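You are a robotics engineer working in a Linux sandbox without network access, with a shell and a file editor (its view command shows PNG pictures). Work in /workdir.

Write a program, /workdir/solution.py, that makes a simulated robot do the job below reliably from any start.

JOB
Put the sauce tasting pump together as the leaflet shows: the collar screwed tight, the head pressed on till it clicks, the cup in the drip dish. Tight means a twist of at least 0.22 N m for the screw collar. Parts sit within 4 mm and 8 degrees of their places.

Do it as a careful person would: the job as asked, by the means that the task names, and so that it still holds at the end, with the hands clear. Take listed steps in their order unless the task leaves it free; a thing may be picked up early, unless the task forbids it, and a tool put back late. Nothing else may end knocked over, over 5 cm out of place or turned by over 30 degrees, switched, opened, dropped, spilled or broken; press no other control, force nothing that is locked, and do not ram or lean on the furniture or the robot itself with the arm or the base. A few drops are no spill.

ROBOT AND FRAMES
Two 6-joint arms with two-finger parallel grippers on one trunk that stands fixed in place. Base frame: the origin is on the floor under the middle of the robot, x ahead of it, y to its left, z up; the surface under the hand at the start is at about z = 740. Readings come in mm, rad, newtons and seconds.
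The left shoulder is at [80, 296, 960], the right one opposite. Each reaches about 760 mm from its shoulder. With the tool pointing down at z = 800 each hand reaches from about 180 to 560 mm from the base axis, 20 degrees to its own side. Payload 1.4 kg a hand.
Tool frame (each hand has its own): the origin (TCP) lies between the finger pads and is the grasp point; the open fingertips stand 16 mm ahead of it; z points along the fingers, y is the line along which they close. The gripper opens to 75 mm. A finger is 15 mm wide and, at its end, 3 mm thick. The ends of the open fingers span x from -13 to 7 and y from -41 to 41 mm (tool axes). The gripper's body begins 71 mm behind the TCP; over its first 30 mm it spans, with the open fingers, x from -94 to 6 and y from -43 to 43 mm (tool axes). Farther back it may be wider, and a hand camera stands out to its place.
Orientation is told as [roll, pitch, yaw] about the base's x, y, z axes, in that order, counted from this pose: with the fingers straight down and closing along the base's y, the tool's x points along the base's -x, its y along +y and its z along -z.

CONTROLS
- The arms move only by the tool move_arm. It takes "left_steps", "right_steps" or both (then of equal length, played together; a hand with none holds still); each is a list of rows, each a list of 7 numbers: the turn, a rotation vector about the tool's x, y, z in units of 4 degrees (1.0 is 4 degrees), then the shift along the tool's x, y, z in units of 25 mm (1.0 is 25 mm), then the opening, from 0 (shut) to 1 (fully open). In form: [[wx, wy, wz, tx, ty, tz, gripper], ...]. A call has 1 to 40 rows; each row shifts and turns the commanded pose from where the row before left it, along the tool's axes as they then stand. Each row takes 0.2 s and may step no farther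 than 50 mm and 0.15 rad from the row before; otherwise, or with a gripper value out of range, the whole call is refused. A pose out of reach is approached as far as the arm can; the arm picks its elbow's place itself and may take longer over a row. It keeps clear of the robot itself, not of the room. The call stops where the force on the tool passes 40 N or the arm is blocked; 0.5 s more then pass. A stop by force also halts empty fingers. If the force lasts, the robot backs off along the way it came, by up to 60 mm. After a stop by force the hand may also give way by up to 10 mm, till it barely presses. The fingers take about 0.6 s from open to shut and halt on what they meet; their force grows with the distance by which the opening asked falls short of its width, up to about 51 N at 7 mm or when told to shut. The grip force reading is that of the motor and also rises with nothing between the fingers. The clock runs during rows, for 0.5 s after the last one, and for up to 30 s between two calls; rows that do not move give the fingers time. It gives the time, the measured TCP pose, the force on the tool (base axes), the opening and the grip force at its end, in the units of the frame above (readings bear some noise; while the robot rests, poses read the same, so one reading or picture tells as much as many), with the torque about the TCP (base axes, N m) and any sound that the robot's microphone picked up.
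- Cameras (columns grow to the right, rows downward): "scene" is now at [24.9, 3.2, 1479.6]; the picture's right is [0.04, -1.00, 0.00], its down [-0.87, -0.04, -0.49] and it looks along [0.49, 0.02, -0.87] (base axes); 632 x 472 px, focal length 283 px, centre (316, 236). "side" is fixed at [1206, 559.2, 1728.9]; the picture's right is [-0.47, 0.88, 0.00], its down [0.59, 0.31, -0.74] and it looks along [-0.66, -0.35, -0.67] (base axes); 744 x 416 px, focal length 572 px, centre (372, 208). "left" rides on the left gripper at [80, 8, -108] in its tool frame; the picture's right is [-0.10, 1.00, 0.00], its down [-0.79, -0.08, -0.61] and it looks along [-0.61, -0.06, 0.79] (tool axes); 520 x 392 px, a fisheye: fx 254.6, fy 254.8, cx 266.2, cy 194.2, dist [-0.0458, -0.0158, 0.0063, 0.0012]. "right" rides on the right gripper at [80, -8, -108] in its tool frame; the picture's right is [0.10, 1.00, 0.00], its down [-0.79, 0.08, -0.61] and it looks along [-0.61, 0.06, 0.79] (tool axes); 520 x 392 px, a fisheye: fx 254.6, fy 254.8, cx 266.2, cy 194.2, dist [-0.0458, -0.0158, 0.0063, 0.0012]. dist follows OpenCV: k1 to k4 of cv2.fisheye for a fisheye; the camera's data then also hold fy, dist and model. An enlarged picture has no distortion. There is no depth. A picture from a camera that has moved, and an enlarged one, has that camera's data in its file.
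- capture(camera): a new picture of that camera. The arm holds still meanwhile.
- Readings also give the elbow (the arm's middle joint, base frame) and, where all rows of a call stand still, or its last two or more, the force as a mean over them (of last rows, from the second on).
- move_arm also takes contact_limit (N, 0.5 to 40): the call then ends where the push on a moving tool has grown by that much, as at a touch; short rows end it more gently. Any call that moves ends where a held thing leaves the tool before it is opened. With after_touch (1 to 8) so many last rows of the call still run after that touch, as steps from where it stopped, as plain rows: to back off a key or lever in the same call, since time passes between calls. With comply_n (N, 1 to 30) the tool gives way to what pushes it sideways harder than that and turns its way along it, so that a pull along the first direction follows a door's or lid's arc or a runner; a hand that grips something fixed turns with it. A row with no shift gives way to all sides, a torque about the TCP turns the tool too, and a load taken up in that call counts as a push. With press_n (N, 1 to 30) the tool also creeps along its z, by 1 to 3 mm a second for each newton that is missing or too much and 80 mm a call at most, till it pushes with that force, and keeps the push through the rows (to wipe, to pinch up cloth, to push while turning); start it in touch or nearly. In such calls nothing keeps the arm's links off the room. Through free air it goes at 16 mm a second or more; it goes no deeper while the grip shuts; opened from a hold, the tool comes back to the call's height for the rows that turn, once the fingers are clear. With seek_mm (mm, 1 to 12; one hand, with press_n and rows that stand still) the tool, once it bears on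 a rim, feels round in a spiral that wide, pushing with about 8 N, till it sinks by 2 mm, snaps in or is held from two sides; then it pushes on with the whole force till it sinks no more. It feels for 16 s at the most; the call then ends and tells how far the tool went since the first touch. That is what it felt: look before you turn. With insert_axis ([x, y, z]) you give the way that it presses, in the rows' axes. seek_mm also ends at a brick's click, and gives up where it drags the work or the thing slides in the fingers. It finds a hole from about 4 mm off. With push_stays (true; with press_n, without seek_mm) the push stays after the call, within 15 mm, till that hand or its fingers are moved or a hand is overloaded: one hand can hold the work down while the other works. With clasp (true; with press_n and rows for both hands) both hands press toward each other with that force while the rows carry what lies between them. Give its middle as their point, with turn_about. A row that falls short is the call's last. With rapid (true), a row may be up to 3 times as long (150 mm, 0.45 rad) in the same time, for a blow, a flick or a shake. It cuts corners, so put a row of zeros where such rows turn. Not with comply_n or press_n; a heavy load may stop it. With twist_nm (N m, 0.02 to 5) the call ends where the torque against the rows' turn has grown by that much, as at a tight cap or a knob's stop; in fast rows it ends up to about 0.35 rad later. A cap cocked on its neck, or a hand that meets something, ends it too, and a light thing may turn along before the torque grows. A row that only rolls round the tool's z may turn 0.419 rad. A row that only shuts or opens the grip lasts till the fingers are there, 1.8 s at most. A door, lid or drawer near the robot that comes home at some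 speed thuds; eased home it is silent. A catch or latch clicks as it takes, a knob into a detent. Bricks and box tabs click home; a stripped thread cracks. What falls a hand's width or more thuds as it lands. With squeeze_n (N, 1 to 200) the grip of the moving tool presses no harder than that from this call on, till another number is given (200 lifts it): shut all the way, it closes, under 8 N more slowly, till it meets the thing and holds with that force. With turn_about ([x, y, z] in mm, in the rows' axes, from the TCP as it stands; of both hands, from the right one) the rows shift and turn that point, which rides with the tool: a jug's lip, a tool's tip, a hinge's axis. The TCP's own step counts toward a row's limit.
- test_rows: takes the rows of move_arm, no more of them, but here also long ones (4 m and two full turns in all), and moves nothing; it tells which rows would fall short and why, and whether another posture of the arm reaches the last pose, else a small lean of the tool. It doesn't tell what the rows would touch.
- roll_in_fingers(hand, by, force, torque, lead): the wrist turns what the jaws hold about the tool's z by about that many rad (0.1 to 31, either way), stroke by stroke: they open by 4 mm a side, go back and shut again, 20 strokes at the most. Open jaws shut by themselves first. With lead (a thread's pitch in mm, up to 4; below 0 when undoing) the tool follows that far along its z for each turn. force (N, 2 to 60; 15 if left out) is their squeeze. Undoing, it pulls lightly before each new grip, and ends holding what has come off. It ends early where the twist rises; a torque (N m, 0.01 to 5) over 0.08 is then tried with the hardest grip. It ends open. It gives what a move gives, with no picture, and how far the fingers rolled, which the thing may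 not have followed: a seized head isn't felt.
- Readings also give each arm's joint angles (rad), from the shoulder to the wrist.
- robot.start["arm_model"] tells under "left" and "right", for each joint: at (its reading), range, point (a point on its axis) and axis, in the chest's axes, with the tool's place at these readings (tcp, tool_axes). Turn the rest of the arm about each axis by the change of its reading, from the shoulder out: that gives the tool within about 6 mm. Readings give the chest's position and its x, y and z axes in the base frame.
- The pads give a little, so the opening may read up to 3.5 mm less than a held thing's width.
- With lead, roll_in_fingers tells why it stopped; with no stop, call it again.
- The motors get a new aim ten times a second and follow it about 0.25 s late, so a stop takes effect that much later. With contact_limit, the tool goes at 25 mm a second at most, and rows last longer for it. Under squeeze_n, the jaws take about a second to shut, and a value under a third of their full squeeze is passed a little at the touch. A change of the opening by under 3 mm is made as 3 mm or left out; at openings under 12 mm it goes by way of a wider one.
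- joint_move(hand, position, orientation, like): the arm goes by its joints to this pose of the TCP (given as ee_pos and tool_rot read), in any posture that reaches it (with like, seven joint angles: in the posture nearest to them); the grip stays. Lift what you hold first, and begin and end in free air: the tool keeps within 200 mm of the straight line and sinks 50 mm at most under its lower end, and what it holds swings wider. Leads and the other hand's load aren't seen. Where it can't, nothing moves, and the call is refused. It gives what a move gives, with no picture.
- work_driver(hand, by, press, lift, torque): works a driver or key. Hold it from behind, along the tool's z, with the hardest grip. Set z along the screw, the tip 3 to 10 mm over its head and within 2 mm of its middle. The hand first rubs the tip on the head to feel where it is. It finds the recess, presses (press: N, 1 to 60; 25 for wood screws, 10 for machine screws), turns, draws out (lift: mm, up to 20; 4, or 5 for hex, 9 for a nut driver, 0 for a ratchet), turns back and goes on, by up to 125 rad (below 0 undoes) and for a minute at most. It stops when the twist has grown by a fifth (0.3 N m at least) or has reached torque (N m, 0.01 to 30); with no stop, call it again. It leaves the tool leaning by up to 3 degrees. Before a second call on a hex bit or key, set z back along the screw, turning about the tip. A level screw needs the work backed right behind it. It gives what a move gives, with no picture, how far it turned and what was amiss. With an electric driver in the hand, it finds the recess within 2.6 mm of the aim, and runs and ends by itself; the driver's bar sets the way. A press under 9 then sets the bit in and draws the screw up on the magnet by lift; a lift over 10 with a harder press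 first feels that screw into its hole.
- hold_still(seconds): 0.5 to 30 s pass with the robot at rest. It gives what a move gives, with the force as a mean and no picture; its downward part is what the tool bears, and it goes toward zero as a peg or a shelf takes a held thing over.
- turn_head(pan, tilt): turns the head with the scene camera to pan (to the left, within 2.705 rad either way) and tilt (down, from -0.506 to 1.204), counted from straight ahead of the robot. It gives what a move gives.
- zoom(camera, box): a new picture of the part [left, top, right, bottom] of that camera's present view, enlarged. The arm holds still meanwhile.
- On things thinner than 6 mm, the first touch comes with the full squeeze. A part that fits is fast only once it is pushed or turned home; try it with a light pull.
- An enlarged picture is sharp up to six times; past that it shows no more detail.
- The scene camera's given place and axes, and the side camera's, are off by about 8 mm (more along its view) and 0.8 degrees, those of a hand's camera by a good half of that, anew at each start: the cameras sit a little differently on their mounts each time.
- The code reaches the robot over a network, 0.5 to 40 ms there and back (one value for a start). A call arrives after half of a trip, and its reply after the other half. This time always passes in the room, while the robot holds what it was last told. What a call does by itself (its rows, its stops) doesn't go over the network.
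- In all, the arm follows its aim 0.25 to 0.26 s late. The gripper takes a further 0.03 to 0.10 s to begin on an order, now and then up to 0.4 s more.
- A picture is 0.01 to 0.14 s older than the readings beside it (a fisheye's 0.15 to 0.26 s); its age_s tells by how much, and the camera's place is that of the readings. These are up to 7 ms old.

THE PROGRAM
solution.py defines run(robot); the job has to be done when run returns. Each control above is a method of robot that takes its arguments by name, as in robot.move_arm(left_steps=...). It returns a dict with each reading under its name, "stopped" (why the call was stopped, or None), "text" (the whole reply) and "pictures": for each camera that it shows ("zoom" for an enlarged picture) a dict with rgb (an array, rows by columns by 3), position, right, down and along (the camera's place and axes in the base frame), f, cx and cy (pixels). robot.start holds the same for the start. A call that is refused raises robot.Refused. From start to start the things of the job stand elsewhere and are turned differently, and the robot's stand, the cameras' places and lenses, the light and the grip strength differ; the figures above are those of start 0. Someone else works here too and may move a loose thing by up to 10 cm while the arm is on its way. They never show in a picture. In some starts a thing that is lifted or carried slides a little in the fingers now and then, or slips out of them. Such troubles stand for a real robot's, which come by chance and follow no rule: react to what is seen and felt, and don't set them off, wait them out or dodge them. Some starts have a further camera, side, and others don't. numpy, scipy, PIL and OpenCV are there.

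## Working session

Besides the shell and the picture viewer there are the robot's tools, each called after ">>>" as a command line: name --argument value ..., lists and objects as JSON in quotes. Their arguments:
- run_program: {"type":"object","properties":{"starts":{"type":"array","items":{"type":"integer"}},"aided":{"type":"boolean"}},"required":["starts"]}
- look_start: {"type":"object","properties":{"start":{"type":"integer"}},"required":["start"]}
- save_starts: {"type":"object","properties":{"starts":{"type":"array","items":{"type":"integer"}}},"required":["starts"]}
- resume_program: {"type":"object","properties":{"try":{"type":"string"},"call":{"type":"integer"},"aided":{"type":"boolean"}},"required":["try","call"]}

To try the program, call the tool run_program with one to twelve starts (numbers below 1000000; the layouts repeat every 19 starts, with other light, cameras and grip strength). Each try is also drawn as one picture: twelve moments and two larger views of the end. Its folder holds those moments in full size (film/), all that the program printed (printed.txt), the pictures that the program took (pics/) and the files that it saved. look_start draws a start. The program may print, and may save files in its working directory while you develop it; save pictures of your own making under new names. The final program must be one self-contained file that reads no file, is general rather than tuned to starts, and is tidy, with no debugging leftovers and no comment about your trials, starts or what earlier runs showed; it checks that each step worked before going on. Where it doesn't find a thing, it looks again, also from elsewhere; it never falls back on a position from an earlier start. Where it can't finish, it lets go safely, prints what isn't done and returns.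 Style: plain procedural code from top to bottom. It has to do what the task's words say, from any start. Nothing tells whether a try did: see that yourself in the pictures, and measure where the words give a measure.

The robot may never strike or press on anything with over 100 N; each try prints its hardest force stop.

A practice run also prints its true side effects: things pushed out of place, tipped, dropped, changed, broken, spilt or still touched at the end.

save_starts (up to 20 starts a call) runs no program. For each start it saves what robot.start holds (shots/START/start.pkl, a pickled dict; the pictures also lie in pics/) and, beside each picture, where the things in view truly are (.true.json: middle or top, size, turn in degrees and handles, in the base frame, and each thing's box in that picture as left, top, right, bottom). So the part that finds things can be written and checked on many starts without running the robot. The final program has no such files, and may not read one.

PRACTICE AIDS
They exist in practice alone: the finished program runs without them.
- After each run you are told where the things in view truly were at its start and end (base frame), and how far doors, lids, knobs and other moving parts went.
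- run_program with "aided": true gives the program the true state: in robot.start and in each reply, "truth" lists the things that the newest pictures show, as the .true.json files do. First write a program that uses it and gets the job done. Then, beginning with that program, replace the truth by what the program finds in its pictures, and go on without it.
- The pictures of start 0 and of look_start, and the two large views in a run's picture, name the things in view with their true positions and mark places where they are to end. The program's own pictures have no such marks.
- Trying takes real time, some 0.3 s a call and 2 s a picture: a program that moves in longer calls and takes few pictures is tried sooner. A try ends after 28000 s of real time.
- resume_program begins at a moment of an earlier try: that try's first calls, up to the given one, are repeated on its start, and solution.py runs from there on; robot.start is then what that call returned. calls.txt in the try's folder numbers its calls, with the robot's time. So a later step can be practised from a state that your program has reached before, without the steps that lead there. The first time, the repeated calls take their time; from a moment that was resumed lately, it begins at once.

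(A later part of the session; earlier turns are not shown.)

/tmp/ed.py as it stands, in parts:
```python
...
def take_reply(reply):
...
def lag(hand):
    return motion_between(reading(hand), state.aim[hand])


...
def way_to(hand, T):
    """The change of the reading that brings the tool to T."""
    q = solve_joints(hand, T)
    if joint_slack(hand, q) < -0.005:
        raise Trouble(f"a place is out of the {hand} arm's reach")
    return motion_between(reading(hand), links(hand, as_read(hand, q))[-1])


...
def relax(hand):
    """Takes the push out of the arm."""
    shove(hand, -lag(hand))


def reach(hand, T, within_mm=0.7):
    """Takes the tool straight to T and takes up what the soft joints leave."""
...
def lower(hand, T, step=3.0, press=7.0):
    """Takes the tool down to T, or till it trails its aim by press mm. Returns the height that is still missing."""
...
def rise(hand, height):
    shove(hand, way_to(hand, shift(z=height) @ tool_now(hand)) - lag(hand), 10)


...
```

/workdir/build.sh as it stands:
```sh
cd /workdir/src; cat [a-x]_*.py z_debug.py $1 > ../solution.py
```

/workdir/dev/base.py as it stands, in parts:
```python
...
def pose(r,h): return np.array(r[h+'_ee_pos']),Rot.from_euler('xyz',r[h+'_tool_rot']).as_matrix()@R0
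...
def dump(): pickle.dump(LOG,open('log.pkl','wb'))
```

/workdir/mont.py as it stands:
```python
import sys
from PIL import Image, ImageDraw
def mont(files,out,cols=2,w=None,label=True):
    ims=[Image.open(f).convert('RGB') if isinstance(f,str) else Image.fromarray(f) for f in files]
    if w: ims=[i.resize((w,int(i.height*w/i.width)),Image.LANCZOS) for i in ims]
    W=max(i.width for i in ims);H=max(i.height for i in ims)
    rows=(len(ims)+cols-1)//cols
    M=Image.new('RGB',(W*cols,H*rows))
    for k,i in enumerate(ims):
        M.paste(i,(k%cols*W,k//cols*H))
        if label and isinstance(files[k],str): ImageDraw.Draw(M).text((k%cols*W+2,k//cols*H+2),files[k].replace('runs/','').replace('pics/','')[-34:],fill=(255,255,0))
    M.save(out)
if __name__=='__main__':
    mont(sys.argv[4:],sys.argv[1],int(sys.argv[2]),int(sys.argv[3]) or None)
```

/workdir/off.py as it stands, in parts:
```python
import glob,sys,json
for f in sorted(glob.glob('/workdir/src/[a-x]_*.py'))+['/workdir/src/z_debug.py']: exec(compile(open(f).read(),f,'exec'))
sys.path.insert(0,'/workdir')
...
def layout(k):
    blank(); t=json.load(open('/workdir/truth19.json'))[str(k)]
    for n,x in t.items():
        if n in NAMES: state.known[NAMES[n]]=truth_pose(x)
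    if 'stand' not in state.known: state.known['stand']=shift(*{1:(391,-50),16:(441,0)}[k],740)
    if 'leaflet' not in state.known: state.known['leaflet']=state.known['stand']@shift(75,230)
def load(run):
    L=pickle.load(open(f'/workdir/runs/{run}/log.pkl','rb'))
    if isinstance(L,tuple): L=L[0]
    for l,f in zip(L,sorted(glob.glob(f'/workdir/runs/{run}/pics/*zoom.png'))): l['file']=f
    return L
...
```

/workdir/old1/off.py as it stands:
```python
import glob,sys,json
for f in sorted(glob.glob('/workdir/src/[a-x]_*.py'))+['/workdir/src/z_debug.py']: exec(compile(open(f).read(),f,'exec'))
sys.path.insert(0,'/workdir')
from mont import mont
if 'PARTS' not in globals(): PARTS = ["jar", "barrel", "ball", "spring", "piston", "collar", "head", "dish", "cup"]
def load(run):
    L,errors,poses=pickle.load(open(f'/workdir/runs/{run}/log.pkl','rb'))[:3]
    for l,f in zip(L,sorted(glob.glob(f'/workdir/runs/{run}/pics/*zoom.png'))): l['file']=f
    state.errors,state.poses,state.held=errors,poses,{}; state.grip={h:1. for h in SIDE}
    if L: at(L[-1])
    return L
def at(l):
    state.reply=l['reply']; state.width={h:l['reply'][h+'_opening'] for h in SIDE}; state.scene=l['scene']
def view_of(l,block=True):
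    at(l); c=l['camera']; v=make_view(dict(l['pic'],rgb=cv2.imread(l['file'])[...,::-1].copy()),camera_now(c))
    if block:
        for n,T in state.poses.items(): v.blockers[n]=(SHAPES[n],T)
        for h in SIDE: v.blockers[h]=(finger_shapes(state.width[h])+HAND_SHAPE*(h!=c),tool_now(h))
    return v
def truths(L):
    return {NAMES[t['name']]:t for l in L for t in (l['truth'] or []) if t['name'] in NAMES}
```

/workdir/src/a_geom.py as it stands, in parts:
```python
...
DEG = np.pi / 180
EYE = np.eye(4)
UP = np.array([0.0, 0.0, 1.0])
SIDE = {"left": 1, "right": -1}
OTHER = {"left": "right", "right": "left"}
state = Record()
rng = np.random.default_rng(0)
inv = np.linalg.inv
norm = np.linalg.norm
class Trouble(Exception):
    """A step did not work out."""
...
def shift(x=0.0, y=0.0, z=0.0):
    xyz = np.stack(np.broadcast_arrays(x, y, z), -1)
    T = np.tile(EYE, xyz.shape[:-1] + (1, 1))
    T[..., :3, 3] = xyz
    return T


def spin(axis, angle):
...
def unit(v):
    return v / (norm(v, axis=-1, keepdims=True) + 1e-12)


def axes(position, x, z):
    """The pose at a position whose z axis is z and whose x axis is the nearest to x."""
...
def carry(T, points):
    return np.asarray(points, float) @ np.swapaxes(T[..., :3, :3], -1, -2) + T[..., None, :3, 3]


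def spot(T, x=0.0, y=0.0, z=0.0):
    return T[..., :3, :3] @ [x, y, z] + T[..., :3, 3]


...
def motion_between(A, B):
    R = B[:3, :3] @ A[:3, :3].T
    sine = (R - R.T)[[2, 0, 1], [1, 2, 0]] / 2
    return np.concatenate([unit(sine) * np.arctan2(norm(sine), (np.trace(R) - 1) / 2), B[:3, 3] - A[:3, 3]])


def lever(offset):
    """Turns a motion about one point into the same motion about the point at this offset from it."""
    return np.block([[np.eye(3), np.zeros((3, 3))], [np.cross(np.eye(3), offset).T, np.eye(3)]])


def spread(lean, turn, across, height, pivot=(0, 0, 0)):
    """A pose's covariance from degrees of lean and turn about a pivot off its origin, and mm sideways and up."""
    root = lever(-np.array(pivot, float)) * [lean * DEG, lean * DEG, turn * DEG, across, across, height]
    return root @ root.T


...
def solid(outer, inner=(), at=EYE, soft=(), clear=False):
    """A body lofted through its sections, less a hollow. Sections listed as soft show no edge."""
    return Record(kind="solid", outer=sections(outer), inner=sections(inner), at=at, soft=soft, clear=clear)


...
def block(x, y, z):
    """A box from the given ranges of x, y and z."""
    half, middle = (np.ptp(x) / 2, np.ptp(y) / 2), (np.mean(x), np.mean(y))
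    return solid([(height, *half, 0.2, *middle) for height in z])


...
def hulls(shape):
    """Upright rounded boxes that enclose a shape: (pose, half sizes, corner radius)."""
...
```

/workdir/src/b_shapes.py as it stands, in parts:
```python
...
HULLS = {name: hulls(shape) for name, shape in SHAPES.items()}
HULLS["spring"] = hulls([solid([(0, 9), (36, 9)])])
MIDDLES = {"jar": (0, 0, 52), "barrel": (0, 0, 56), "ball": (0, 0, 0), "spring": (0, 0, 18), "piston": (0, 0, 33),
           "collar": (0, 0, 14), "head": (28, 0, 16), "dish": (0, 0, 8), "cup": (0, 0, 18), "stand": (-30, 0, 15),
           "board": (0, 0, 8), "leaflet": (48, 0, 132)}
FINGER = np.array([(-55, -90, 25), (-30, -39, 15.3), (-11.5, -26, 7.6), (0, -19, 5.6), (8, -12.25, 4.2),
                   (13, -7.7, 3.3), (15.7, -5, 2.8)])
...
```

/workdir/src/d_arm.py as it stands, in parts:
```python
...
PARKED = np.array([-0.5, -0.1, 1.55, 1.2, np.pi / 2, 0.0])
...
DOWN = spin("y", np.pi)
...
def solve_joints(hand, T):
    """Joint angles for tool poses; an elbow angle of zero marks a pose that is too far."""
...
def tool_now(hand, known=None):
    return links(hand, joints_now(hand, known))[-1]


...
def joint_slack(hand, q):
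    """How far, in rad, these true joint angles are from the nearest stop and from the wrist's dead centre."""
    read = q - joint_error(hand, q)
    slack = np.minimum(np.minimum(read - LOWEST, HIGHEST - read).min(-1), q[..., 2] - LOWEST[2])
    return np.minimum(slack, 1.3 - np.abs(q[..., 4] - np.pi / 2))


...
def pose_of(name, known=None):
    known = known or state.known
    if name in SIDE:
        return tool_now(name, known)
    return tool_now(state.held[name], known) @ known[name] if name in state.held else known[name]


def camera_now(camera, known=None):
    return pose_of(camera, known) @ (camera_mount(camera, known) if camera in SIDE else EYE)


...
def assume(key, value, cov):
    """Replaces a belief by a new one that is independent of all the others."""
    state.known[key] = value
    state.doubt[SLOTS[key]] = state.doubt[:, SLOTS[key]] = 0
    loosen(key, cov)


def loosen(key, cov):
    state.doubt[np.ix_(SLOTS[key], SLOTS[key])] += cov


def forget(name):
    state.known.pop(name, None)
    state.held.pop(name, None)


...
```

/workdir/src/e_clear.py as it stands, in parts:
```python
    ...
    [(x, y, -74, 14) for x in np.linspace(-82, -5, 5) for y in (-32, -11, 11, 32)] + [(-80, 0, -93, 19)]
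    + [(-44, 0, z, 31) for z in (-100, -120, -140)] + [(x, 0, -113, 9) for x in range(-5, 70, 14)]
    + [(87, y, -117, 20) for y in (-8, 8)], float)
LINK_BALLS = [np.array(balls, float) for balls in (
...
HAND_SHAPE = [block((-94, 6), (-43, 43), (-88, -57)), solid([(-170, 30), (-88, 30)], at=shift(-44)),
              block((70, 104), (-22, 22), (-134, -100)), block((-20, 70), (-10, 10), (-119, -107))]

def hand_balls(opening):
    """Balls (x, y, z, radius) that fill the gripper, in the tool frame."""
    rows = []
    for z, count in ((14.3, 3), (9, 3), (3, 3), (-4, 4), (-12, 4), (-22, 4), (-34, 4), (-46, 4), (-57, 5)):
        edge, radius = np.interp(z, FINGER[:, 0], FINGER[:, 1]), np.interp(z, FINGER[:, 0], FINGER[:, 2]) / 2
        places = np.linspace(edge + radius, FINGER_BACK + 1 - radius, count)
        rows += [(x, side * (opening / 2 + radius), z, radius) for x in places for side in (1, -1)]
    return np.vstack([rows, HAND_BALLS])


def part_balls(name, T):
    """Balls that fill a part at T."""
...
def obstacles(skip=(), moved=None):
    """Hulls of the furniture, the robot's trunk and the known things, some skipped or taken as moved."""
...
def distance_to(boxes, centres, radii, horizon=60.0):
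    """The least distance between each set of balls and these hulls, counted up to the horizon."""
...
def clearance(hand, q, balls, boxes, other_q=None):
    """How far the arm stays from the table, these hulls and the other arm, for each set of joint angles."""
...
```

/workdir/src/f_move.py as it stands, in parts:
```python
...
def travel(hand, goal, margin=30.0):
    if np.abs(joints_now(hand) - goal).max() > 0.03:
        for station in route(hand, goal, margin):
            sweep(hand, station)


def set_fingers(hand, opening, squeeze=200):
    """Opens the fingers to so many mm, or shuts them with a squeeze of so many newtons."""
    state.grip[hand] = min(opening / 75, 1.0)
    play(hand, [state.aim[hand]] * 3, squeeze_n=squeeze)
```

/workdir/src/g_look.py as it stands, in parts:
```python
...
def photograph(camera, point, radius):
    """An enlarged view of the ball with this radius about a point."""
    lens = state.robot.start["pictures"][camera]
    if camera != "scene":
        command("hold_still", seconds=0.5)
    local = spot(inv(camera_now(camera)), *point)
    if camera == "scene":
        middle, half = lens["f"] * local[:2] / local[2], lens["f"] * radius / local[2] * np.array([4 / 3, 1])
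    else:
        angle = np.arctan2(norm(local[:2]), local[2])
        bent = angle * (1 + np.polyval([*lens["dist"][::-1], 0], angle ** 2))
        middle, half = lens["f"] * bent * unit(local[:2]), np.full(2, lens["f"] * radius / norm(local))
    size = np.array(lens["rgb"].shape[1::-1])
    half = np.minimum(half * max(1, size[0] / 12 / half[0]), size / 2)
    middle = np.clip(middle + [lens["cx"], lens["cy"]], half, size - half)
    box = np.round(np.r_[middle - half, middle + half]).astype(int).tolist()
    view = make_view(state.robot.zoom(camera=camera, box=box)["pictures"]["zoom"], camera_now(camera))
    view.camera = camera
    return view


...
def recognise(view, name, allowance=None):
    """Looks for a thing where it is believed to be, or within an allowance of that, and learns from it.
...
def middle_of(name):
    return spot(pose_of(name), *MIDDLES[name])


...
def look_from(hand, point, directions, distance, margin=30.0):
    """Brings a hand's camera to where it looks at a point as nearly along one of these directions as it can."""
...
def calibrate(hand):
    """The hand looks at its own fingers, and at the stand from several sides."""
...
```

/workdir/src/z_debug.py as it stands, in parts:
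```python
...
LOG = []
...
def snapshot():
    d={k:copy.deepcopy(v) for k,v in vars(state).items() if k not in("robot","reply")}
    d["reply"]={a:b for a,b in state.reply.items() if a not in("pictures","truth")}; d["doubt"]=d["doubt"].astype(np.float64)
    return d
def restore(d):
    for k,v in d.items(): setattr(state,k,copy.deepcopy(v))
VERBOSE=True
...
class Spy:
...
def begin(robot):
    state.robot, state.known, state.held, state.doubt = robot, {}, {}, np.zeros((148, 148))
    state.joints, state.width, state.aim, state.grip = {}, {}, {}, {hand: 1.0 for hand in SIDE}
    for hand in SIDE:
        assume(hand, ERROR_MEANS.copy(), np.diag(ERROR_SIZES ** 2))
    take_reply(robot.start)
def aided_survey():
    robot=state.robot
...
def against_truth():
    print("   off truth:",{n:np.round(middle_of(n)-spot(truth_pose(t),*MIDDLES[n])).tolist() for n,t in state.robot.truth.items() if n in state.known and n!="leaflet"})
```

View /workdir/m.png

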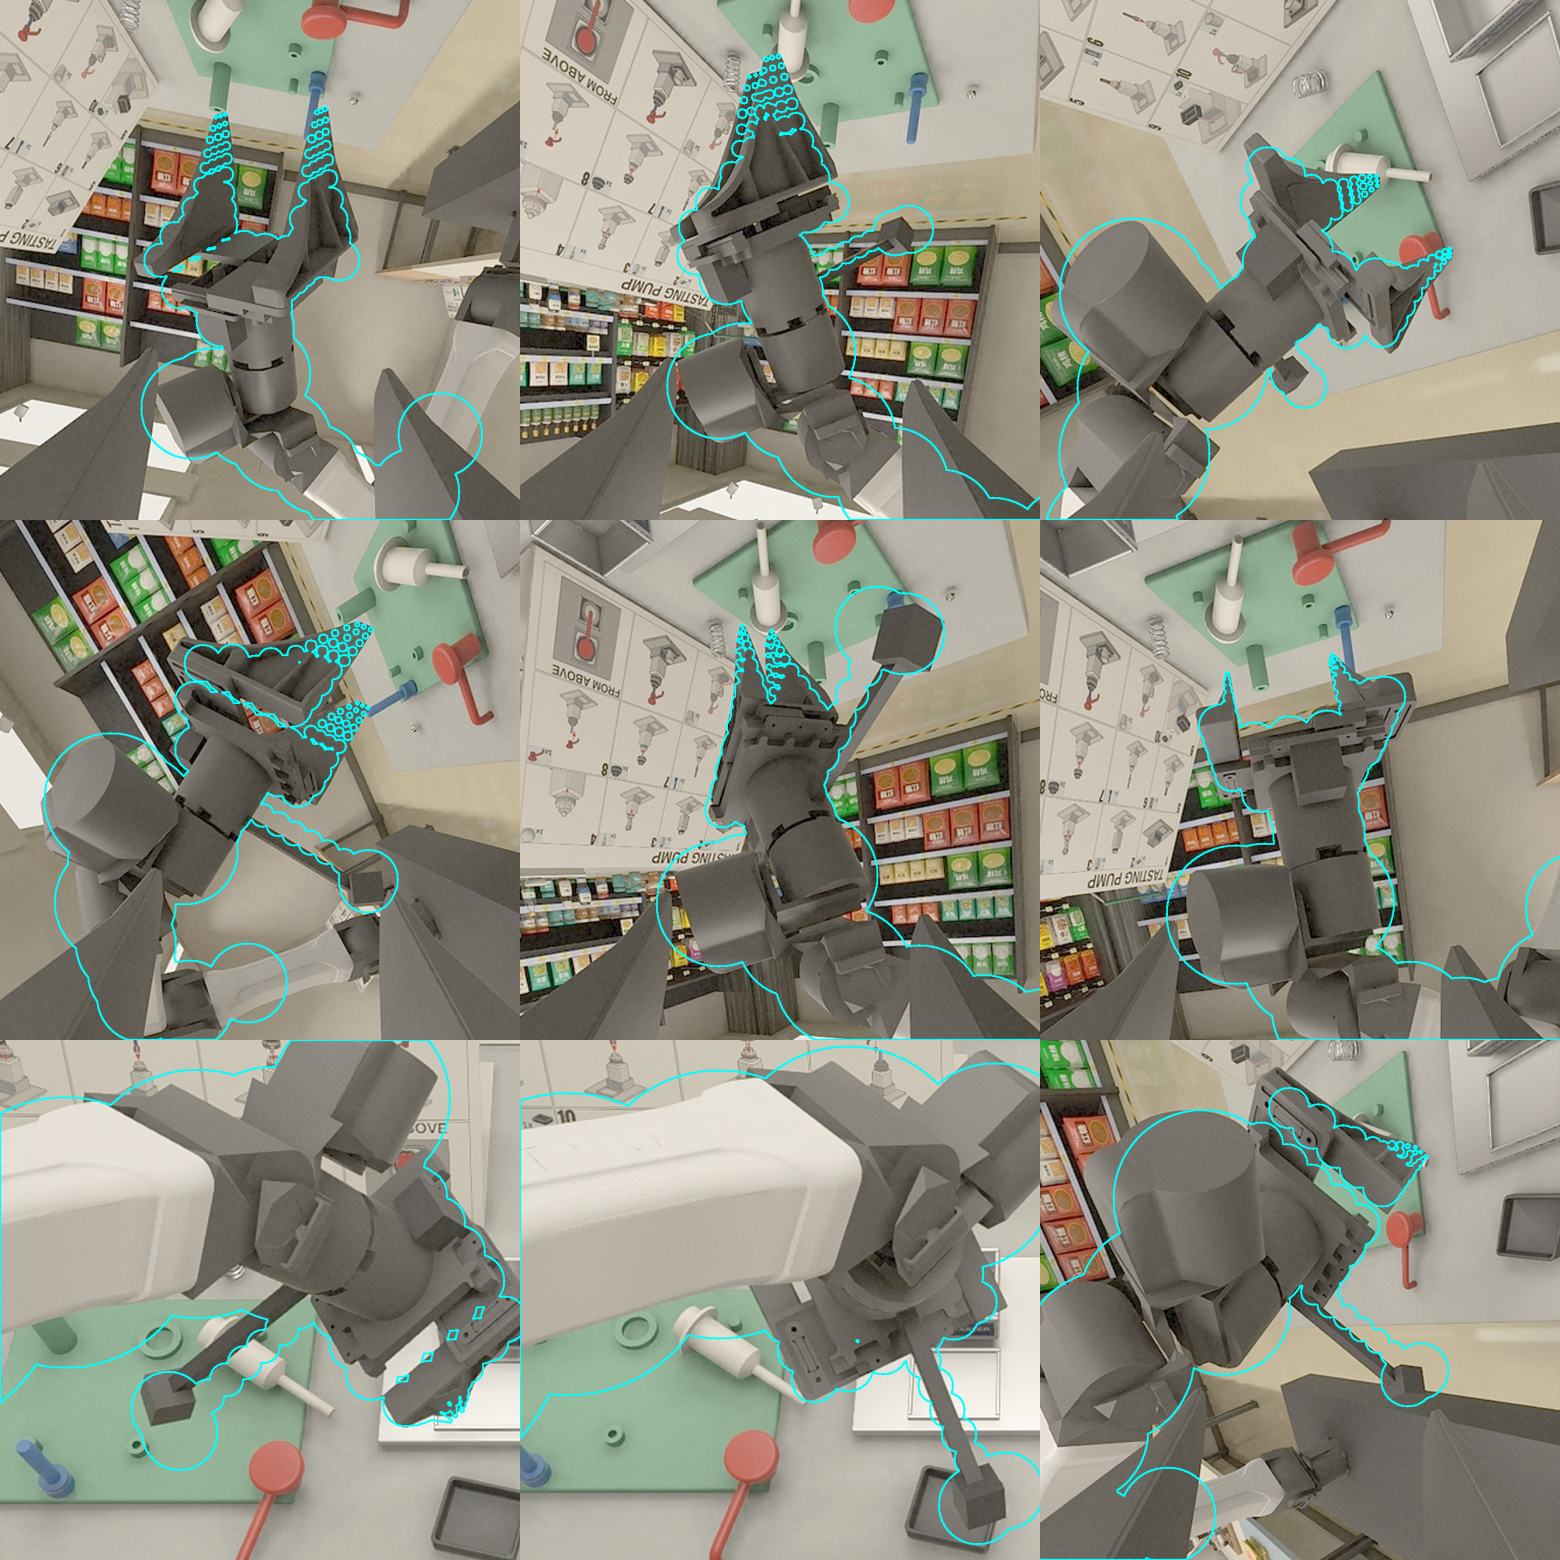

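```bash
cd /workdir; python3 - <<'E'
s=open('src/e_clear.py').read()
s=s.replace("[(x, 0, -113, 9) for x in range(-5, 70, 14)]","[(x, 0, -119, 10) for x in range(-5, 70, 14)]").replace("[(87, y, -117, 20) for y in (-8, 8)]","[(85, y, -118, 20) for y in (-8, 8)]")
s=s.replace("(-57, 5))","(-59, 5))").replace("block((-20, 70), (-10, 10), (-119, -107))","block((-20, 70), (-10, 10), (-125, -113))")
open('src/e_clear.py','w').write(s)
s=open('src/b_shapes.py').read()
s=s.replace("FINGER = np.array([(-55, -90, 25), (-30, -39, 15.3),","FINGER = np.array([(-58, -93, 25), (-43, -58, 20), (-30, -40.5, 15.3),")
open('src/b_shapes.py','w').write(s)
E
cat > src/h_plan.py <<'E'
# ---------------------------------------------------------------- choosing how to hold a part

# In the leaflet's order: what each part goes onto, its pose there when the hand lets go, how far above that it first
# meets anything, and the turn in degrees after which it fits again.
SEATS = {
    "jar": Record(on="stand", at=shift(z=9.5), entry=30, turn=90),
    "barrel": Record(on="jar", at=shift(z=7.1), entry=98, turn=15),
    "ball": Record(on="barrel", at=shift(z=121), entry=0, turn=15),
    "spring": Record(on="barrel", at=shift(z=95), entry=17, turn=15),
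    "piston": Record(on="barrel", at=shift(z=88), entry=24, turn=15),
    "collar": Record(on="jar", at=shift(z=97), entry=68, turn=15),
    "head": Record(on="piston", at=shift(z=53), entry=14, turn=360),
    "dish": Record(on="stand", at=shift(-73.4, 0, 9.5) @ spin("z", 90 * DEG), entry=5, turn=180),
    "cup": Record(on="dish", at=shift(z=3.2), entry=13, turn=15),
}
HOVER, LIFT, RELEASE = 16.0, 70.0, 9.0


def grip(width, heights, pad, squeeze, azimuths=range(360), slide=0.0, tilt=125, room=20, cost=0.0):
    """A way to hold a part where it is this wide: the pads' point (x, z) goes to one of these heights on its axis, or
    slides so far along its flat sides. The open fingers leave so much room."""
    return Record(width=width, heights=heights, pad=(pad[0], 0, pad[1]), squeeze=squeeze, azimuths=list(azimuths),
                  slide=slide, tilt=tilt, opening=min(width + room, 75), cost=cost)


GRIPS = {
    "jar": [grip(56, (62, 74), (-3, 4), 30, range(0, 360, 90)), grip(42.5, (96, 99), (-2, 6), 30, room=24, cost=0.3)],
    "barrel": [grip(27, (106, 111), (-2, 6), 30, room=26)],
    "ball": [grip(12, (0, 0), (0, 11.5), 10, tilt=40, room=16)],
    "spring": [grip(18, (30, 32), (-2, 8), 10, room=18)],
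    "piston": [grip(11, (50, 58), (-2, 7), 25)],
    "collar": [grip(51.4, (12, 13), (-1, 10), 30)],
    "head": [grip(38, (28, 28), (-2, 8), 40)],
    "dish": [grip(52, (13, 15), (-0.5, 11.5), 15, (0, 180), 17), grip(60, (13, 15), (-0.5, 11.5), 15, (90, 270), 14)],
    "cup": [grip(44, (33, 35), (-2, 8), 4)],
}


def seat_of(name):
    """The pose at which the hand lets go of a part."""
    T = pose_of(SEATS[name].on) @ SEATS[name].at
    return axes(spot(T), -pose_of("stand")[:3, 0], UP) if name == "head" else T


def turned_copies(name, T):
    """The poses of a part that serve as well as T."""
    copies = T @ spin("z", np.arange(0, 360, SEATS[name].turn) * DEG)
    return copies @ spin("y", rng.uniform(-0.6, 0.6, len(copies))) if name == "ball" else copies


def sample_grasps(name, hold, count=6000):
    """Tool poses in a part's frame at which the fingers touch it with their pads only."""
    slides, tilts = rng.uniform(-1, 1, (2, count))
    grasps = (shift(z=rng.uniform(*hold.heights, count)) @ spin("z", rng.choice(hold.azimuths, count) * DEG)
              @ shift(slides * hold.slide) @ spin("y", tilts * hold.tilt * DEG) @ DOWN @ inv(shift(*hold.pad)))
    balls = hand_balls(hold.width + 3)
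    return grasps[distance_to(HULLS[name], carry(grasps, balls[:, :3]), balls[:, 3], 5.0) > 1.3]


def awkwardness(hand, tools, rises, opening, boxes):
    """How near the arm comes to its stops or to touching anything on a vertical line over each tool pose.

    Zero is ideal; from 1 on it will not do.
    """
    q, balls = solve_joints(hand, shift(z=np.array(rises))[:, None] @ tools), hand_balls(opening)
    balls[:, 3] += np.clip(-balls[:, 2] / 15, 0, 6)
    cost = np.exp((0.045 - joint_slack(hand, q).min(0)) / 0.08) + (tools[:, 2, 1] / 0.25) ** 2
    good = np.flatnonzero(cost < 1)
    cost[good[300:]], good = 9, good[:300]
    cost[good] += np.exp((0.5 - clearance(hand, q[:, good], balls, boxes, PARKED).min(0)) / 3)
    return cost


def best_carry(name, start, goals, entry, hands=tuple(SIDE), holds=None):
    """The easiest way to take a part from its pose to one of these goals: a hand, a grasp and the goal."""
    best, first = Record(cost=np.inf), 5 if name == "ball" else 0
    for hold in holds or GRIPS[name]:
        grasps = sample_grasps(name, hold)
        for hand in hands:
            fit = grasps[joint_slack(hand, solve_joints(hand, start @ grasps)) > 0.045]
            fit = fit[(joint_slack(hand, solve_joints(hand, goals[:, None] @ fit)) > 0.045).any(0)]
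            picking = awkwardness(hand, start @ fit, (first, 12, 30, LIFT), hold.opening, obstacles(moved={name: start}))
            order = np.argsort(picking)
            for k in order[picking[order] < 1][:120]:
                if picking[k] + hold.cost < best.cost:
                    rises = (0, entry / 2, entry + HOVER)
                    placing = awkwardness(hand, goals @ fit[k], rises, hold.width + RELEASE, obstacles([name]))
                    if placing.min() < 1 and picking[k] + placing.min() + hold.cost < best.cost:
                        best = Record(cost=picking[k] + placing.min() + hold.cost, name=name, hand=hand, start=start,
                                      grasp=fit[k], goal=goals[placing.argmin()], hold=hold, entry=entry)
    return best


E
cat > /tmp/plan19.py <<'E'
exec(open('/workdir/off.py').read())
for k in range(19):
    layout(k); out=[]; t0=time.time()
    for n in SEATS:
        if n not in state.known: continue
        if len(sys.argv)<2 or n in sys.argv:
            b=best_carry(n,state.known[n],turned_copies(n,seat_of(n)),SEATS[n].entry)
            tilt=lambda T:int(np.degrees(np.arccos(-T[2,2]))*np.sign(-T[2,0]))
            out.append(f"{n[:4]} "+(f"{b.hand[0]} {b.cost:.2f} {tilt(b.start@b.grasp)}/{tilt(b.goal@b.grasp)}" if b.cost<9 else "NONE"))
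        state.known[n]=seat_of(n)
        if n in('ball','spring'): forget(n)
    print(k,'|'.join(out),round(time.time()-t0))
E
python3 /tmp/plan19.py
```

```text
0 jar r 0.07 34/34|barr NONE|ball l 0.58 -3/-5|spri l 0.22 -30/-30|pist l 0.04 32/32|coll r 0.40 40/40|head r 0.04 41/41|dish NONE|cup r 0.10 -44/-44 11
1 jar r 0.06 9/9|barr NONE|ball r 0.44 0/1|spri r 0.35 39/39|pist r 0.15 37/37|coll r 0.28 15/15|head l 0.86 51/51|dish NONE|cup r 0.77 55/55 12
2 jar r 0.07 36/36|barr NONE|ball l 0.46 0/-1|spri l 0.20 -25/-25|pist l 0.04 49/49|coll r 0.30 -25/-25|head l 0.25 -3/-3|dish NONE|cup l 0.50 56/56 16
3 jar l 0.06 13/13|barr NONE|ball l 0.43 1/1|spri l 0.19 -1/-1|pist l 0.04 25/25|coll l 0.28 -22/-22|head l 0.04 29/29|dish NONE|cup l 0.15 -44/-44 14
4 jar r 0.06 19/19|barr NONE|ball r 0.72 24/24|spri r 0.23 -30/-30|pist r 0.04 57/57|coll r 0.30 -23/-23|head r 0.06 31/31|dish NONE|cup r 0.22 -42/-42 13
5 jar r 0.06 11/11|barr NONE|ball l 0.62 13/20|spri l 0.22 -43/-43|pist l 0.04 33/33|coll r 0.26 -13/-13|head r 0.04 30/30|dish NONE|cup r 0.16 -44/-44 13
6 jar r 0.07 35/35|barr NONE|ball r 0.46 0/0|spri l 0.29 27/27|pist r 0.04 56/56|coll r 0.29 15/15|head l 0.05 42/42|dish NONE|cup r 0.19 -42/-42 14
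7 jar l 0.06 14/14|barr NONE|ball l 0.49 -8/-3|spri l 0.21 -23/-23|pist l 0.04 25/25|coll r 0.32 23/23|head l 0.05 37/37|dish l 0.73 49/49|cup r 0.15 -43/-43 15
8 jar r 0.07 31/31|barr NONE|ball l 0.67 16/16|spri r 0.20 -26/-26|pist r 0.04 56/56|coll r 0.29 -27/-27|head l 0.04 38/38|dish NONE|cup r 0.12 -44/-44 15
9 jar r 0.07 40/40|barr NONE|ball l 0.58 0/-1|spri l 0.20 -36/-36|pist l 0.04 57/57|coll l 0.31 -22/-22|head l 0.34 -15/-15|dish l 0.57 49/49|cup l 0.44 56/56 14
10 jar r 0.06 19/19|barr NONE|ball l 0.58 -4/-5|spri r 0.22 12/12|pist r 0.04 56/56|coll r 0.33 25/25|head l 0.08 -33/-33|dish NONE|cup r 0.14 -44/-44 13
11 jar r 0.07 32/32|barr NONE|ball r 0.90 35/35|spri l 0.23 -39/-39|pist r 0.04 53/53|coll r 0.33 25/25|head l 0.83 -18/-18|dish l 0.64 48/48|cup r 0.09 -44/-44 11
12 jar r 0.06 9/9|barr NONE|ball l 0.92 30/30|spri r 0.22 12/12|pist l 0.04 55/55|coll r 0.28 13/13|head l 0.07 52/52|dish NONE|cup r 0.18 -43/-43 7
13 jar r 0.54 17/17|barr NONE|ball l 0.52 -12/2|spri l 0.21 -40/-40|pist r 0.04 24/24|coll r 0.28 -22/-22|head l 0.04 32/32|dish NONE|cup r 0.15 -43/-43 8
14 jar r 0.07 41/41|barr NONE|ball r 0.55 0/15|spri r 0.22 -34/-34|pist r 0.04 58/58|coll r 0.32 -29/-29|head l 0.08 46/46|dish NONE|cup r 0.33 -41/-41 7
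15 jar r 0.06 21/21|barr NONE|ball l 0.59 -7/-7|spri l 0.25 18/18|pist l 0.04 53/53|coll r 0.29 -35/-35|head l 0.13 -26/-26|dish NONE|cup r 0.11 -44/-44 8
16 jar r 0.06 21/21|barr NONE|ball l 0.58 -5/-4|spri l 0.21 -36/-36|pist NONE|coll r 0.31 17/17|head NONE|dish r 0.56 48/48|cup r 0.16 -43/-43 7
17 jar l 0.07 38/38|barr NONE|spri l 0.22 -25/-25|pist r 0.04 52/52|coll r 0.34 24/24|head l 0.05 24/24|dish r 0.84 50/50|cup l 0.49 56/56 6
18 jar r 0.07 35/35|barr NONE|spri l 0.20 -26/-26|pist r 0.04 57/57|coll r 0.33 24/24|head r 0.05 36/36|dish NONE|cup r 0.10 -45/-45 7
```

```bash
cd /workdir; python3 - <<'E'
s=open('src/h_plan.py').read()
s=s.replace('''def grip(width, heights, pad, squeeze, azimuths=range(360), slide=0.0, tilt=125, room=20, cost=0.0):
    """A way to hold a part where it is this wide: the pads' point (x, z) goes to one of these heights on its axis, or
    slides so far along its flat sides. The open fingers leave so much room."""
    return Record(width=width, heights=heights, pad=(pad[0], 0, pad[1]), squeeze=squeeze, azimuths=list(azimuths),
                  slide=slide, tilt=tilt, opening=min(width + room, 75), cost=cost)
''','''def grip(width, heights, pad, squeeze, azimuths=range(360), slide=0.0, walls=(0,), tilt=125, room=20, cost=0.0):
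    """A way to hold a part where it is this wide.

    The pads' point (x, z) goes to a height on its axis or on a wall so far off it, and may slide along flat sides.
    """
    return Record(width=width, heights=heights, pad=(pad[0], 0, pad[1]), squeeze=squeeze, azimuths=list(azimuths),
                  slide=slide, walls=walls, tilt=tilt, opening=min(width + room, 75), cost=cost)
''')
s=s.replace('grip(27, (106, 111), (-2, 6), 30, room=26)','grip(27, (109, 111.5), (-1, 10), 30, room=26)')
s=s.replace('''grip(60, (13, 15), (-0.5, 11.5), 15, (90, 270), 14)],''','''grip(60, (13, 15), (-0.5, 11.5), 15, (90, 270), 14),
             grip(2, (11, 12), (-0.5, 11.5), 15, (0, 180), 12, (-24.7, 24.7), cost=0.15),
             grip(2, (11, 12), (-0.5, 11.5), 15, (90, 270), 9, (-28.7, 28.7), cost=0.15)],''')
s=s.replace('''              @ shift(slides * hold.slide) @ spin("y", tilts * hold.tilt * DEG) @ DOWN @ inv(shift(*hold.pad)))
    balls = hand_balls(hold.width + 3)
    return grasps[distance_to(HULLS[name], carry(grasps, balls[:, :3]), balls[:, 3], 5.0) > 1.3]''','''              @ shift(slides * hold.slide, rng.choice(hold.walls, count)) @ spin("y", tilts * hold.tilt * DEG)
              @ DOWN @ inv(shift(*hold.pad)))
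    balls = hand_balls(hold.width + 6)
    return grasps[distance_to(HULLS[name], carry(grasps, balls[:, :3]), balls[:, 3], 5.0) > 2.3]''')
open('src/h_plan.py','w').write(s)
s=open('src/b_shapes.py').read()
s=s.replace('''HULLS["spring"] = hulls([solid([(0, 9), (36, 9)])])
''','''HULLS["spring"] = hulls([solid([(0, 9), (36, 9)])])
HULLS["dish"] = hulls([block((-30, 30), (-26, 26), (0, 3.2))]
                      + [block((x - 1, x + 1), (-26, 26), (0, 16)) for x in (-29, 29)]
                      + [block((-30, 30), (y - 1, y + 1), (0, 16)) for y in (-25, 25)])
''')
open('src/b_shapes.py','w').write(s)
E
python3 /tmp/plan19.py barrel dish
```

```text
0 barr l 0.39 6/86|dish l 0.96 0/0 6
1 barr l 0.32 1/82|dish r 0.98 0/0 3
2 barr l 0.35 33/-48|dish r 1.18 -8/-8 5
3 barr NONE|dish r 1.04 0/0 3
4 barr NONE|dish r 1.00 -1/-1 3
5 barr r 0.65 41/-40|dish r 1.15 -9/-9 2
6 barr NONE|dish r 0.99 1/1 3
7 barr NONE|dish l 0.62 49/49 4
8 barr NONE|dish r 1.00 -2/-2 3
9 barr l 0.33 27/-48|dish l 0.97 0/0 5
10 barr l 0.34 30/-50|dish r 0.98 1/1 3
11 barr NONE|dish l 0.81 49/49 4
12 barr NONE|dish r 0.96 0/0 3
13 barr r 0.54 48/-33|dish r 0.98 0/0 3
14 barr l 0.51 36/-44|dish r 1.02 -1/-1 3
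15 barr l 0.74 41/-39|dish r 0.99 0/0 3
16 barr l 0.35 -1/75|dish r 1.29 6/6 3
17 barr NONE|dish r 0.61 49/49 4
18 barr l 0.43 -6/77|dish NONE 1
```

```bash
cd /workdir; sed -i 's/grip(2, (11, 12)/grip(2, (12, 13)/g' src/h_plan.py
cat > src/i_hand.py <<'E'
# ---------------------------------------------------------------- taking and setting down

def size_of(name):
    return norm(part_balls(name, EYE)[:, :3] - MIDDLES[name], axis=1).max() + 6


def nudge_allowance(name, across):
    """How a thing on the table may have been shifted and turned since it was seen."""
    return spread(0.5, across / 2, across, 0.5, middle_of(name) - spot(pose_of(name)))


def slip_allowance(name):
    """How a held part may have slid in the fingers since it was seen."""
    root = lever(spot(state.known[name]) - [0, 0, 8]) * [1 * DEG, 4 * DEG, 2 * DEG, 2, 0.5, 2]
    return root @ root.T


def still_held(name):
    hand = state.held[name]
    view = photograph(hand, middle_of(name), size_of(name) + 15)
    return recognise(view, name, slip_allowance(name))


def take(plan):
    """Picks a part up by the planned grasp, looking at it on the way down and once it is lifted."""
    name, hand, hold = plan.name, plan.hand, plan.hold
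    set_fingers(hand, hold.opening)
    travel(OTHER[hand], PARKED)
    travel(hand, solve_joints(hand, shift(z=LIFT) @ pose_of(name) @ plan.grasp))
    for height in (LIFT, 35, 14):
        reach(hand, shift(z=height) @ pose_of(name) @ plan.grasp, 1.0)
        view = photograph(hand, middle_of(name), size_of(name) + 10 + height / 3)
        if not recognise(view, name, nudge_allowance(name, height / 20)):
            raise Trouble(f"the {name} is not where it was")
    reach(hand, shift(z=12) @ pose_of(name) @ plan.grasp)
    missing = lower(hand, pose_of(name) @ plan.grasp)
    note("take: missing", missing, "lag", lag(hand)[3:])
    recognise(photograph(hand, middle_of(name), size_of(name) + 10), name)
    set_fingers(hand, 0, hold.squeeze)
    note("width", state.width[hand], "force", state.reply[hand + "_grip_force"])
    if abs(state.width[hand] - hold.width + 1) > 4:
        raise Trouble(f"the fingers missed the {name}")
    held = inv(tool_now(hand)) @ pose_of(name)
    note("grasp off", motion_between(EYE, held @ plan.grasp) / ([DEG] * 3 + [1] * 3))
    state.held[name] = hand
    assume(name, shift(y=-spot(held @ plan.grasp)[1]) @ held, np.zeros((6, 6)))
    loosen(name, slip_allowance(name) + spread(1.5, 1.5, 0.3, 0.3, [0, 0, 8] - spot(held)))
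    rise(hand, LIFT)
    if not still_held(name):
        raise Trouble(f"the {name} slipped away")


def let_go(name):
    hand = state.held[name]
    T = pose_of(name)
    set_fingers(hand, state.width[hand] + RELEASE)
    forget(name)
    assume(name, T, spread(2, 2, 2, 2))


def watch(name, base, point, radius):
    """Both hands' cameras measure how a held part stands to the thing below it."""
    hand = state.held[name]
    for camera in (OTHER[hand], hand):
        view = photograph(camera, point, radius)
        recognise(view, base)
        recognise(view, name)


def fit(name):
    """Brings a held part over its seat, lines it up by sight and lowers it."""
    hand, seat = state.held[name], SEATS[name]
    goals = turned_copies(name, seat_of(name))
    costs = awkwardness(hand, goals @ inv(state.known[name]), (0, seat.entry / 2, seat.entry + HOVER),
                        state.width[hand] + RELEASE, obstacles())
    note("goal cost", costs.min())
    offset = inv(seat_of(name)) @ goals[costs.argmin()]

    def tool_at(height):
        return shift(z=height) @ seat_of(name) @ offset @ inv(state.known[name])

    travel(hand, solve_joints(hand, tool_at(seat.entry + HOVER)))
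    still_held(name)
    mouth = spot(seat_of(name)) + UP * seat.entry
    across = unit(np.cross(UP, mouth - spot(camera_now(hand))))
    look_from(OTHER[hand], mouth + 10 * UP, [across - 0.5 * UP, -across - 0.5 * UP], 170, 20)
    for height in (HOVER, 6, 4):
        reach(hand, tool_at(seat.entry + height), 0.5)
        watch(name, seat.on, mouth + 10 * UP, 70)
        note("off", way_to(hand, tool_at(seat.entry + height)) / ([DEG] * 3 + [1] * 3))
    reach(hand, tool_at(seat.entry + 4), 0.4)
    missing = lower(hand, tool_at(0))
    note("fit: missing", missing, "lag", lag(hand)[3:])
    watch(name, seat.on, mouth, 70)
    return missing


def put(name):
    hand = state.held[name]
    fit(name)
    relax(hand)
    let_go(name)
    rise(hand, 50)
    for camera in SIDE:
        recognise(photograph(camera, middle_of(name), size_of(name) + 20), name)
    note("in base", motion_between(EYE, inv(pose_of(SEATS[name].on)) @ pose_of(name)) / ([DEG] * 3 + [1] * 3))


E
python3 - <<'E'
s=open('/workdir/src/g_look.py').read()
s=s.replace('lens = state.robot.start["pictures"][camera]','lens = state.lenses[camera]')
open('/workdir/src/g_look.py','w').write(s)
s=open('/workdir/src/z_debug.py').read()
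s=s.replace('if k not in("robot","reply")}','if k not in("robot","reply","lenses")}')
s=s.replace('''    take_reply(robot.start)
''','''    state.lenses = robot.start["pictures"]
    take_reply(robot.start)
MARKS=[]
def note(*a): print("   ",*[round(float(x),2) if isinstance(x,(float,np.floating)) else x for x in a])
def mark(label):
    MARKS.append(dict(label=label,call=state.robot.calls,t=state.reply["t"],state=snapshot(),lenses={c:{**l,"rgb":np.zeros(l["rgb"].shape[:2]+(0,))} for c,l in state.lenses.items()},truth=dict(state.robot.truth)))
    print(f"== {label} at call {state.robot.calls} t {state.reply['t']:.0f}")
def resume(robot):
    import glob
    for f in sorted(glob.glob("/workdir/runs/*/marks.pkl"))[::-1]:
        for m in pickle.load(open(f,"rb")):
            if abs(m["t"]-robot.start["t"])<1.5 and norm(np.subtract(m["state"]["reply"]["left_ee_pos"],robot.start["left_ee_pos"]))<1.5 and norm(np.subtract(m["state"]["reply"]["right_ee_pos"],robot.start["right_ee_pos"]))<1.5:
                restore(m["state"]); state.robot=robot; state.lenses=m["lenses"]; robot.calls=m["call"]; robot.truth={**m["truth"],**robot.truth}; take_reply(dict(robot.start,stopped=None))
                print("resumed",f,m["label"]); return m["label"]
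    raise SystemExit(f"no mark for t={robot.start['t']}")
def save():
    pickle.dump(LOG, open("log.pkl", "wb")); pickle.dump(MARKS, open("marks.pkl", "wb"))
''')
open('/workdir/src/z_debug.py','w').write(s)
E
cat > src/y_dev.py <<'E'
def run(robot):
    robot=Spy(robot)
    try:
        todo=list(SEATS)
        if robot.start["t"]>0:
            todo=todo[todo.index(resume(robot)):]
        else:
            begin(robot); global VERBOSE; VERBOSE=False
            aided_survey()
            for h in SIDE: calibrate(h)
            against_truth(); VERBOSE=True
        for n in todo[:2]:
            mark(n)
            plan=best_carry(n,pose_of(n),turned_copies(n,seat_of(n)),SEATS[n].entry)
            note("plan",plan.hand,plan.cost,np.degrees(np.arccos(-(plan.start@plan.grasp)[2,2])))
            take(plan); put(n)
            note({k:(t["centre"],t["tilt"],t["yaw"]) for k,t in robot.truth.items() if k in (n,"stand")})
        mark(todo[2])
    except Exception: traceback.print_exc()
    save()
E
sh build.sh y_dev.py; python3 -c "import solution"
```

```text
(no output)
```

>>> run_program --starts '[0]' --aided true

```text
start 0: the program ran to its end; ended at 278 s after 290 calls; force stops 0; side effects: none; picture: runs/014_start0/film.png
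truly, at the start (base frame, mm): square pump jar middle [346.0, -279.0, 792.0], turned 164.0 degrees; pump barrel middle [432.0, 206.0, 761.0], turned 148.0 degrees; valve ball middle [296.0, 395.0, 746.0], turned 151.0 degrees; pump spring middle [536.0, 251.0, 758.0], turned 106.0 degrees; pump piston middle [346.0, 345.0, 781.0], turned -146.0 degrees; drip dish middle [320.0, 47.0, 748.0], turned 77.0 degrees; tasting cup middle [528.0, -211.0, 758.0], turned -43.0 degrees; screw collar middle [654.0, -68.0, 754.0], turned -55.0 degrees; pump head middle [322.0, 196.0, 762.0], turned -109.0 degrees; drying board middle [420.0, 295.0, 767.0], turned -90.0 degrees; pump stand middle [458.0, 50.0, 760.0], turned -90.0 degrees; pump leaflet middle [668.0, 262.0, 873.0], turned -91.0 degrees
truly, at the end (base frame, mm): square pump jar middle [491.0, 51.0, 802.0], turned 90.0 degrees; pump barrel middle [489.0, 51.0, 813.0], turned 52.0 degrees; valve ball middle [296.0, 395.0, 746.0], turned 151.0 degrees; pump spring middle [536.0, 251.0, 758.0], turned 106.0 degrees; pump piston middle [346.0, 345.0, 781.0], turned -146.0 degrees; drip dish middle [320.0, 47.0, 748.0], turned 77.0 degrees; tasting cup middle [528.0, -211.0, 758.0], turned -43.0 degrees; screw collar middle [654.0, -68.0, 754.0], turned -55.0 degrees; pump head middle [322.0, 196.0, 762.0], turned -109.0 degrees; pump stand middle [458.0, 50.0, 760.0], turned -90.0 degrees; pump leaflet middle [668.0, 262.0, 873.0], turned -91.0 degrees; drying board middle [420.0, 295.0, 767.0], turned -90.0 degrees; wiring chart middle [881.0, 10.0, 873.0], turned 90.0 degrees
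.7  0.4]
      #38 r jar q0.52 sh0.53 s1 d[-0. -0. -0.][ 0.2  0.  -0.2]
      #39 l jar q0.60 sh0.77 s1 d[1.3 0.4 0.6][ 1.2 -0.1 -1.9]
      #40 r jar q0.71 sh0.89 s4 d[-1.  -0.4 -0.2][ 0.9 -0.7  1.5]
    in base [ 0.17 -0.55 90.58 -0.95  2.28 11.84]
    {'jar': ([491.0, 51.0, 802.0], 0, 90.0), 'stand': ([458.0, 50.0, 760.0], 0, -90.0)}
== barrel at call 173 t 170
    plan left 0.37 7.5
      #41 l barrel q0.78 sh1.00 s4 d[-0.   1.   0.2][-5.6  6.7  1.3]
      #42 l barrel q0.79 sh1.00 s0 d[-0.2  0.1  0. ][-0.8 -0.1 -0.1]
      #43 l barrel q0.79 sh1.00 s1 d[ 0.3  0.6 -0.1][-0.4 -1.  -0.3]
    take: missing -1.5 lag [ 0.02 -0.71 -0.8 ]
      #44 l barrel q0.78 sh1.00 s0 d[-0.3 -0.4  0.1][ 0.1  0.3 -0.2]
    width 25.9 force 29.3
    grasp off [ 0.15  0.06 -0.13 -0.04  0.55 -1.32]
      #45 l barrel q0.74 sh0.96 s0 d[ 2.7 -1.6 -0.5][ 0.1  0.9 -3.2]
    goal cost 0.31
      #46 l barrel q0.71 sh0.96 s1 d[-2.8 -2.5 -0.8][ 2.7 -2.6  0.2]
      #47 r jar q0.67 sh0.71 s1 d[-0.4  0.8 -0. ][-1.3 -0.9 -3.1]
      #47 r barrel q0.80 sh0.44 s4 d[-0.6 -0.1 -0.1][-0.1 -4.7 -1. ]
      #48 l jar q0.99 sh0.13 s1 d[0.  0.1 0.1][ 0.5  1.1 -0.6]
      #48 l barrel q0.73 sh0.96 s0 d[ 0.  -0.  -0.1][-0.3  0.3  0. ]
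    off [0.42 0.08 0.13 0.34 3.87 0.44]
      #49 r jar q0.64 sh0.81 s0 d[-0.  0. -0.][ 0.2  0.1 -0.1]
      #49 r barrel q0.84 sh0.45 s1 d[-0.1 -0.2 -0.1][-0.6 -1.   0. ]
      #50 l jar q0.88 sh0.24 s1 d[-0.1  0.3  0.1][ 0.4  0.2 -0.3]
      #50 l barrel q0.73 sh0.96 s0 d[ 0.  0. -0.][-0.2  0.2  0. ]
    off [-0.09  0.17  0.21  0.66  0.74  0.06]
      #51 r jar q0.64 sh0.81 s0 d[-0.  0. -0.][ 0.  -0.1 -0.3]
      #51 r barrel q0.83 sh0.45 s0 d[-0.1 -0.1 -0.1][-0.3 -0.6  0.1]
      #52 l jar q0.88 sh0.28 s1 d[-0.2  0.2  0.1][ 0.2 -0.  -0.2]
      #52 l barrel q0.72 sh0.96 s0 d[-0. -0. -0.][-0.2  0.2  0. ]
    off [0.13 0.09 0.09 0.29 0.44 0.24]
    fit: missing -0.39 lag [ 0.63 -1.55 -0.36]
      #53 r jar q0.54 sh0.62 s2 d[ 0.3 -0.3  0. ][ 0.4 -0.4  0.1]
      #53 r barrel q0.72 sh0.42 s0 d[ 0.  -0.1 -0.1][-0.6 -0.4  0.4]
      #54 l jar q0.31 sh0.60 s0 d[-0.2  0.1 -0. ][ 0.  -0.2 -0.2]
      #54 l barrel q0.82 sh0.27 s0 d[0.1 0.  0. ][-0.  -0.   0.1]
      #55 l barrel q0.80 sh0.61 s0 d[-0.4  0.1 -0. ][-0.1 -0.6  0.3]
      #56 r barrel q0.76 sh0.65 s0 d[ 0.2 -0.1 -0. ][-0.6 -0.4 -0.1]
    in base [  -0.35    0.08 -135.03    0.38    0.76    6.56]
    {'barrel': ([489.0, 51.0, 813.0], 0, 52.0), 'stand': ([458.0, 50.0, 760.0], 0, -90.0)}
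== ball at call 290 t 278
```

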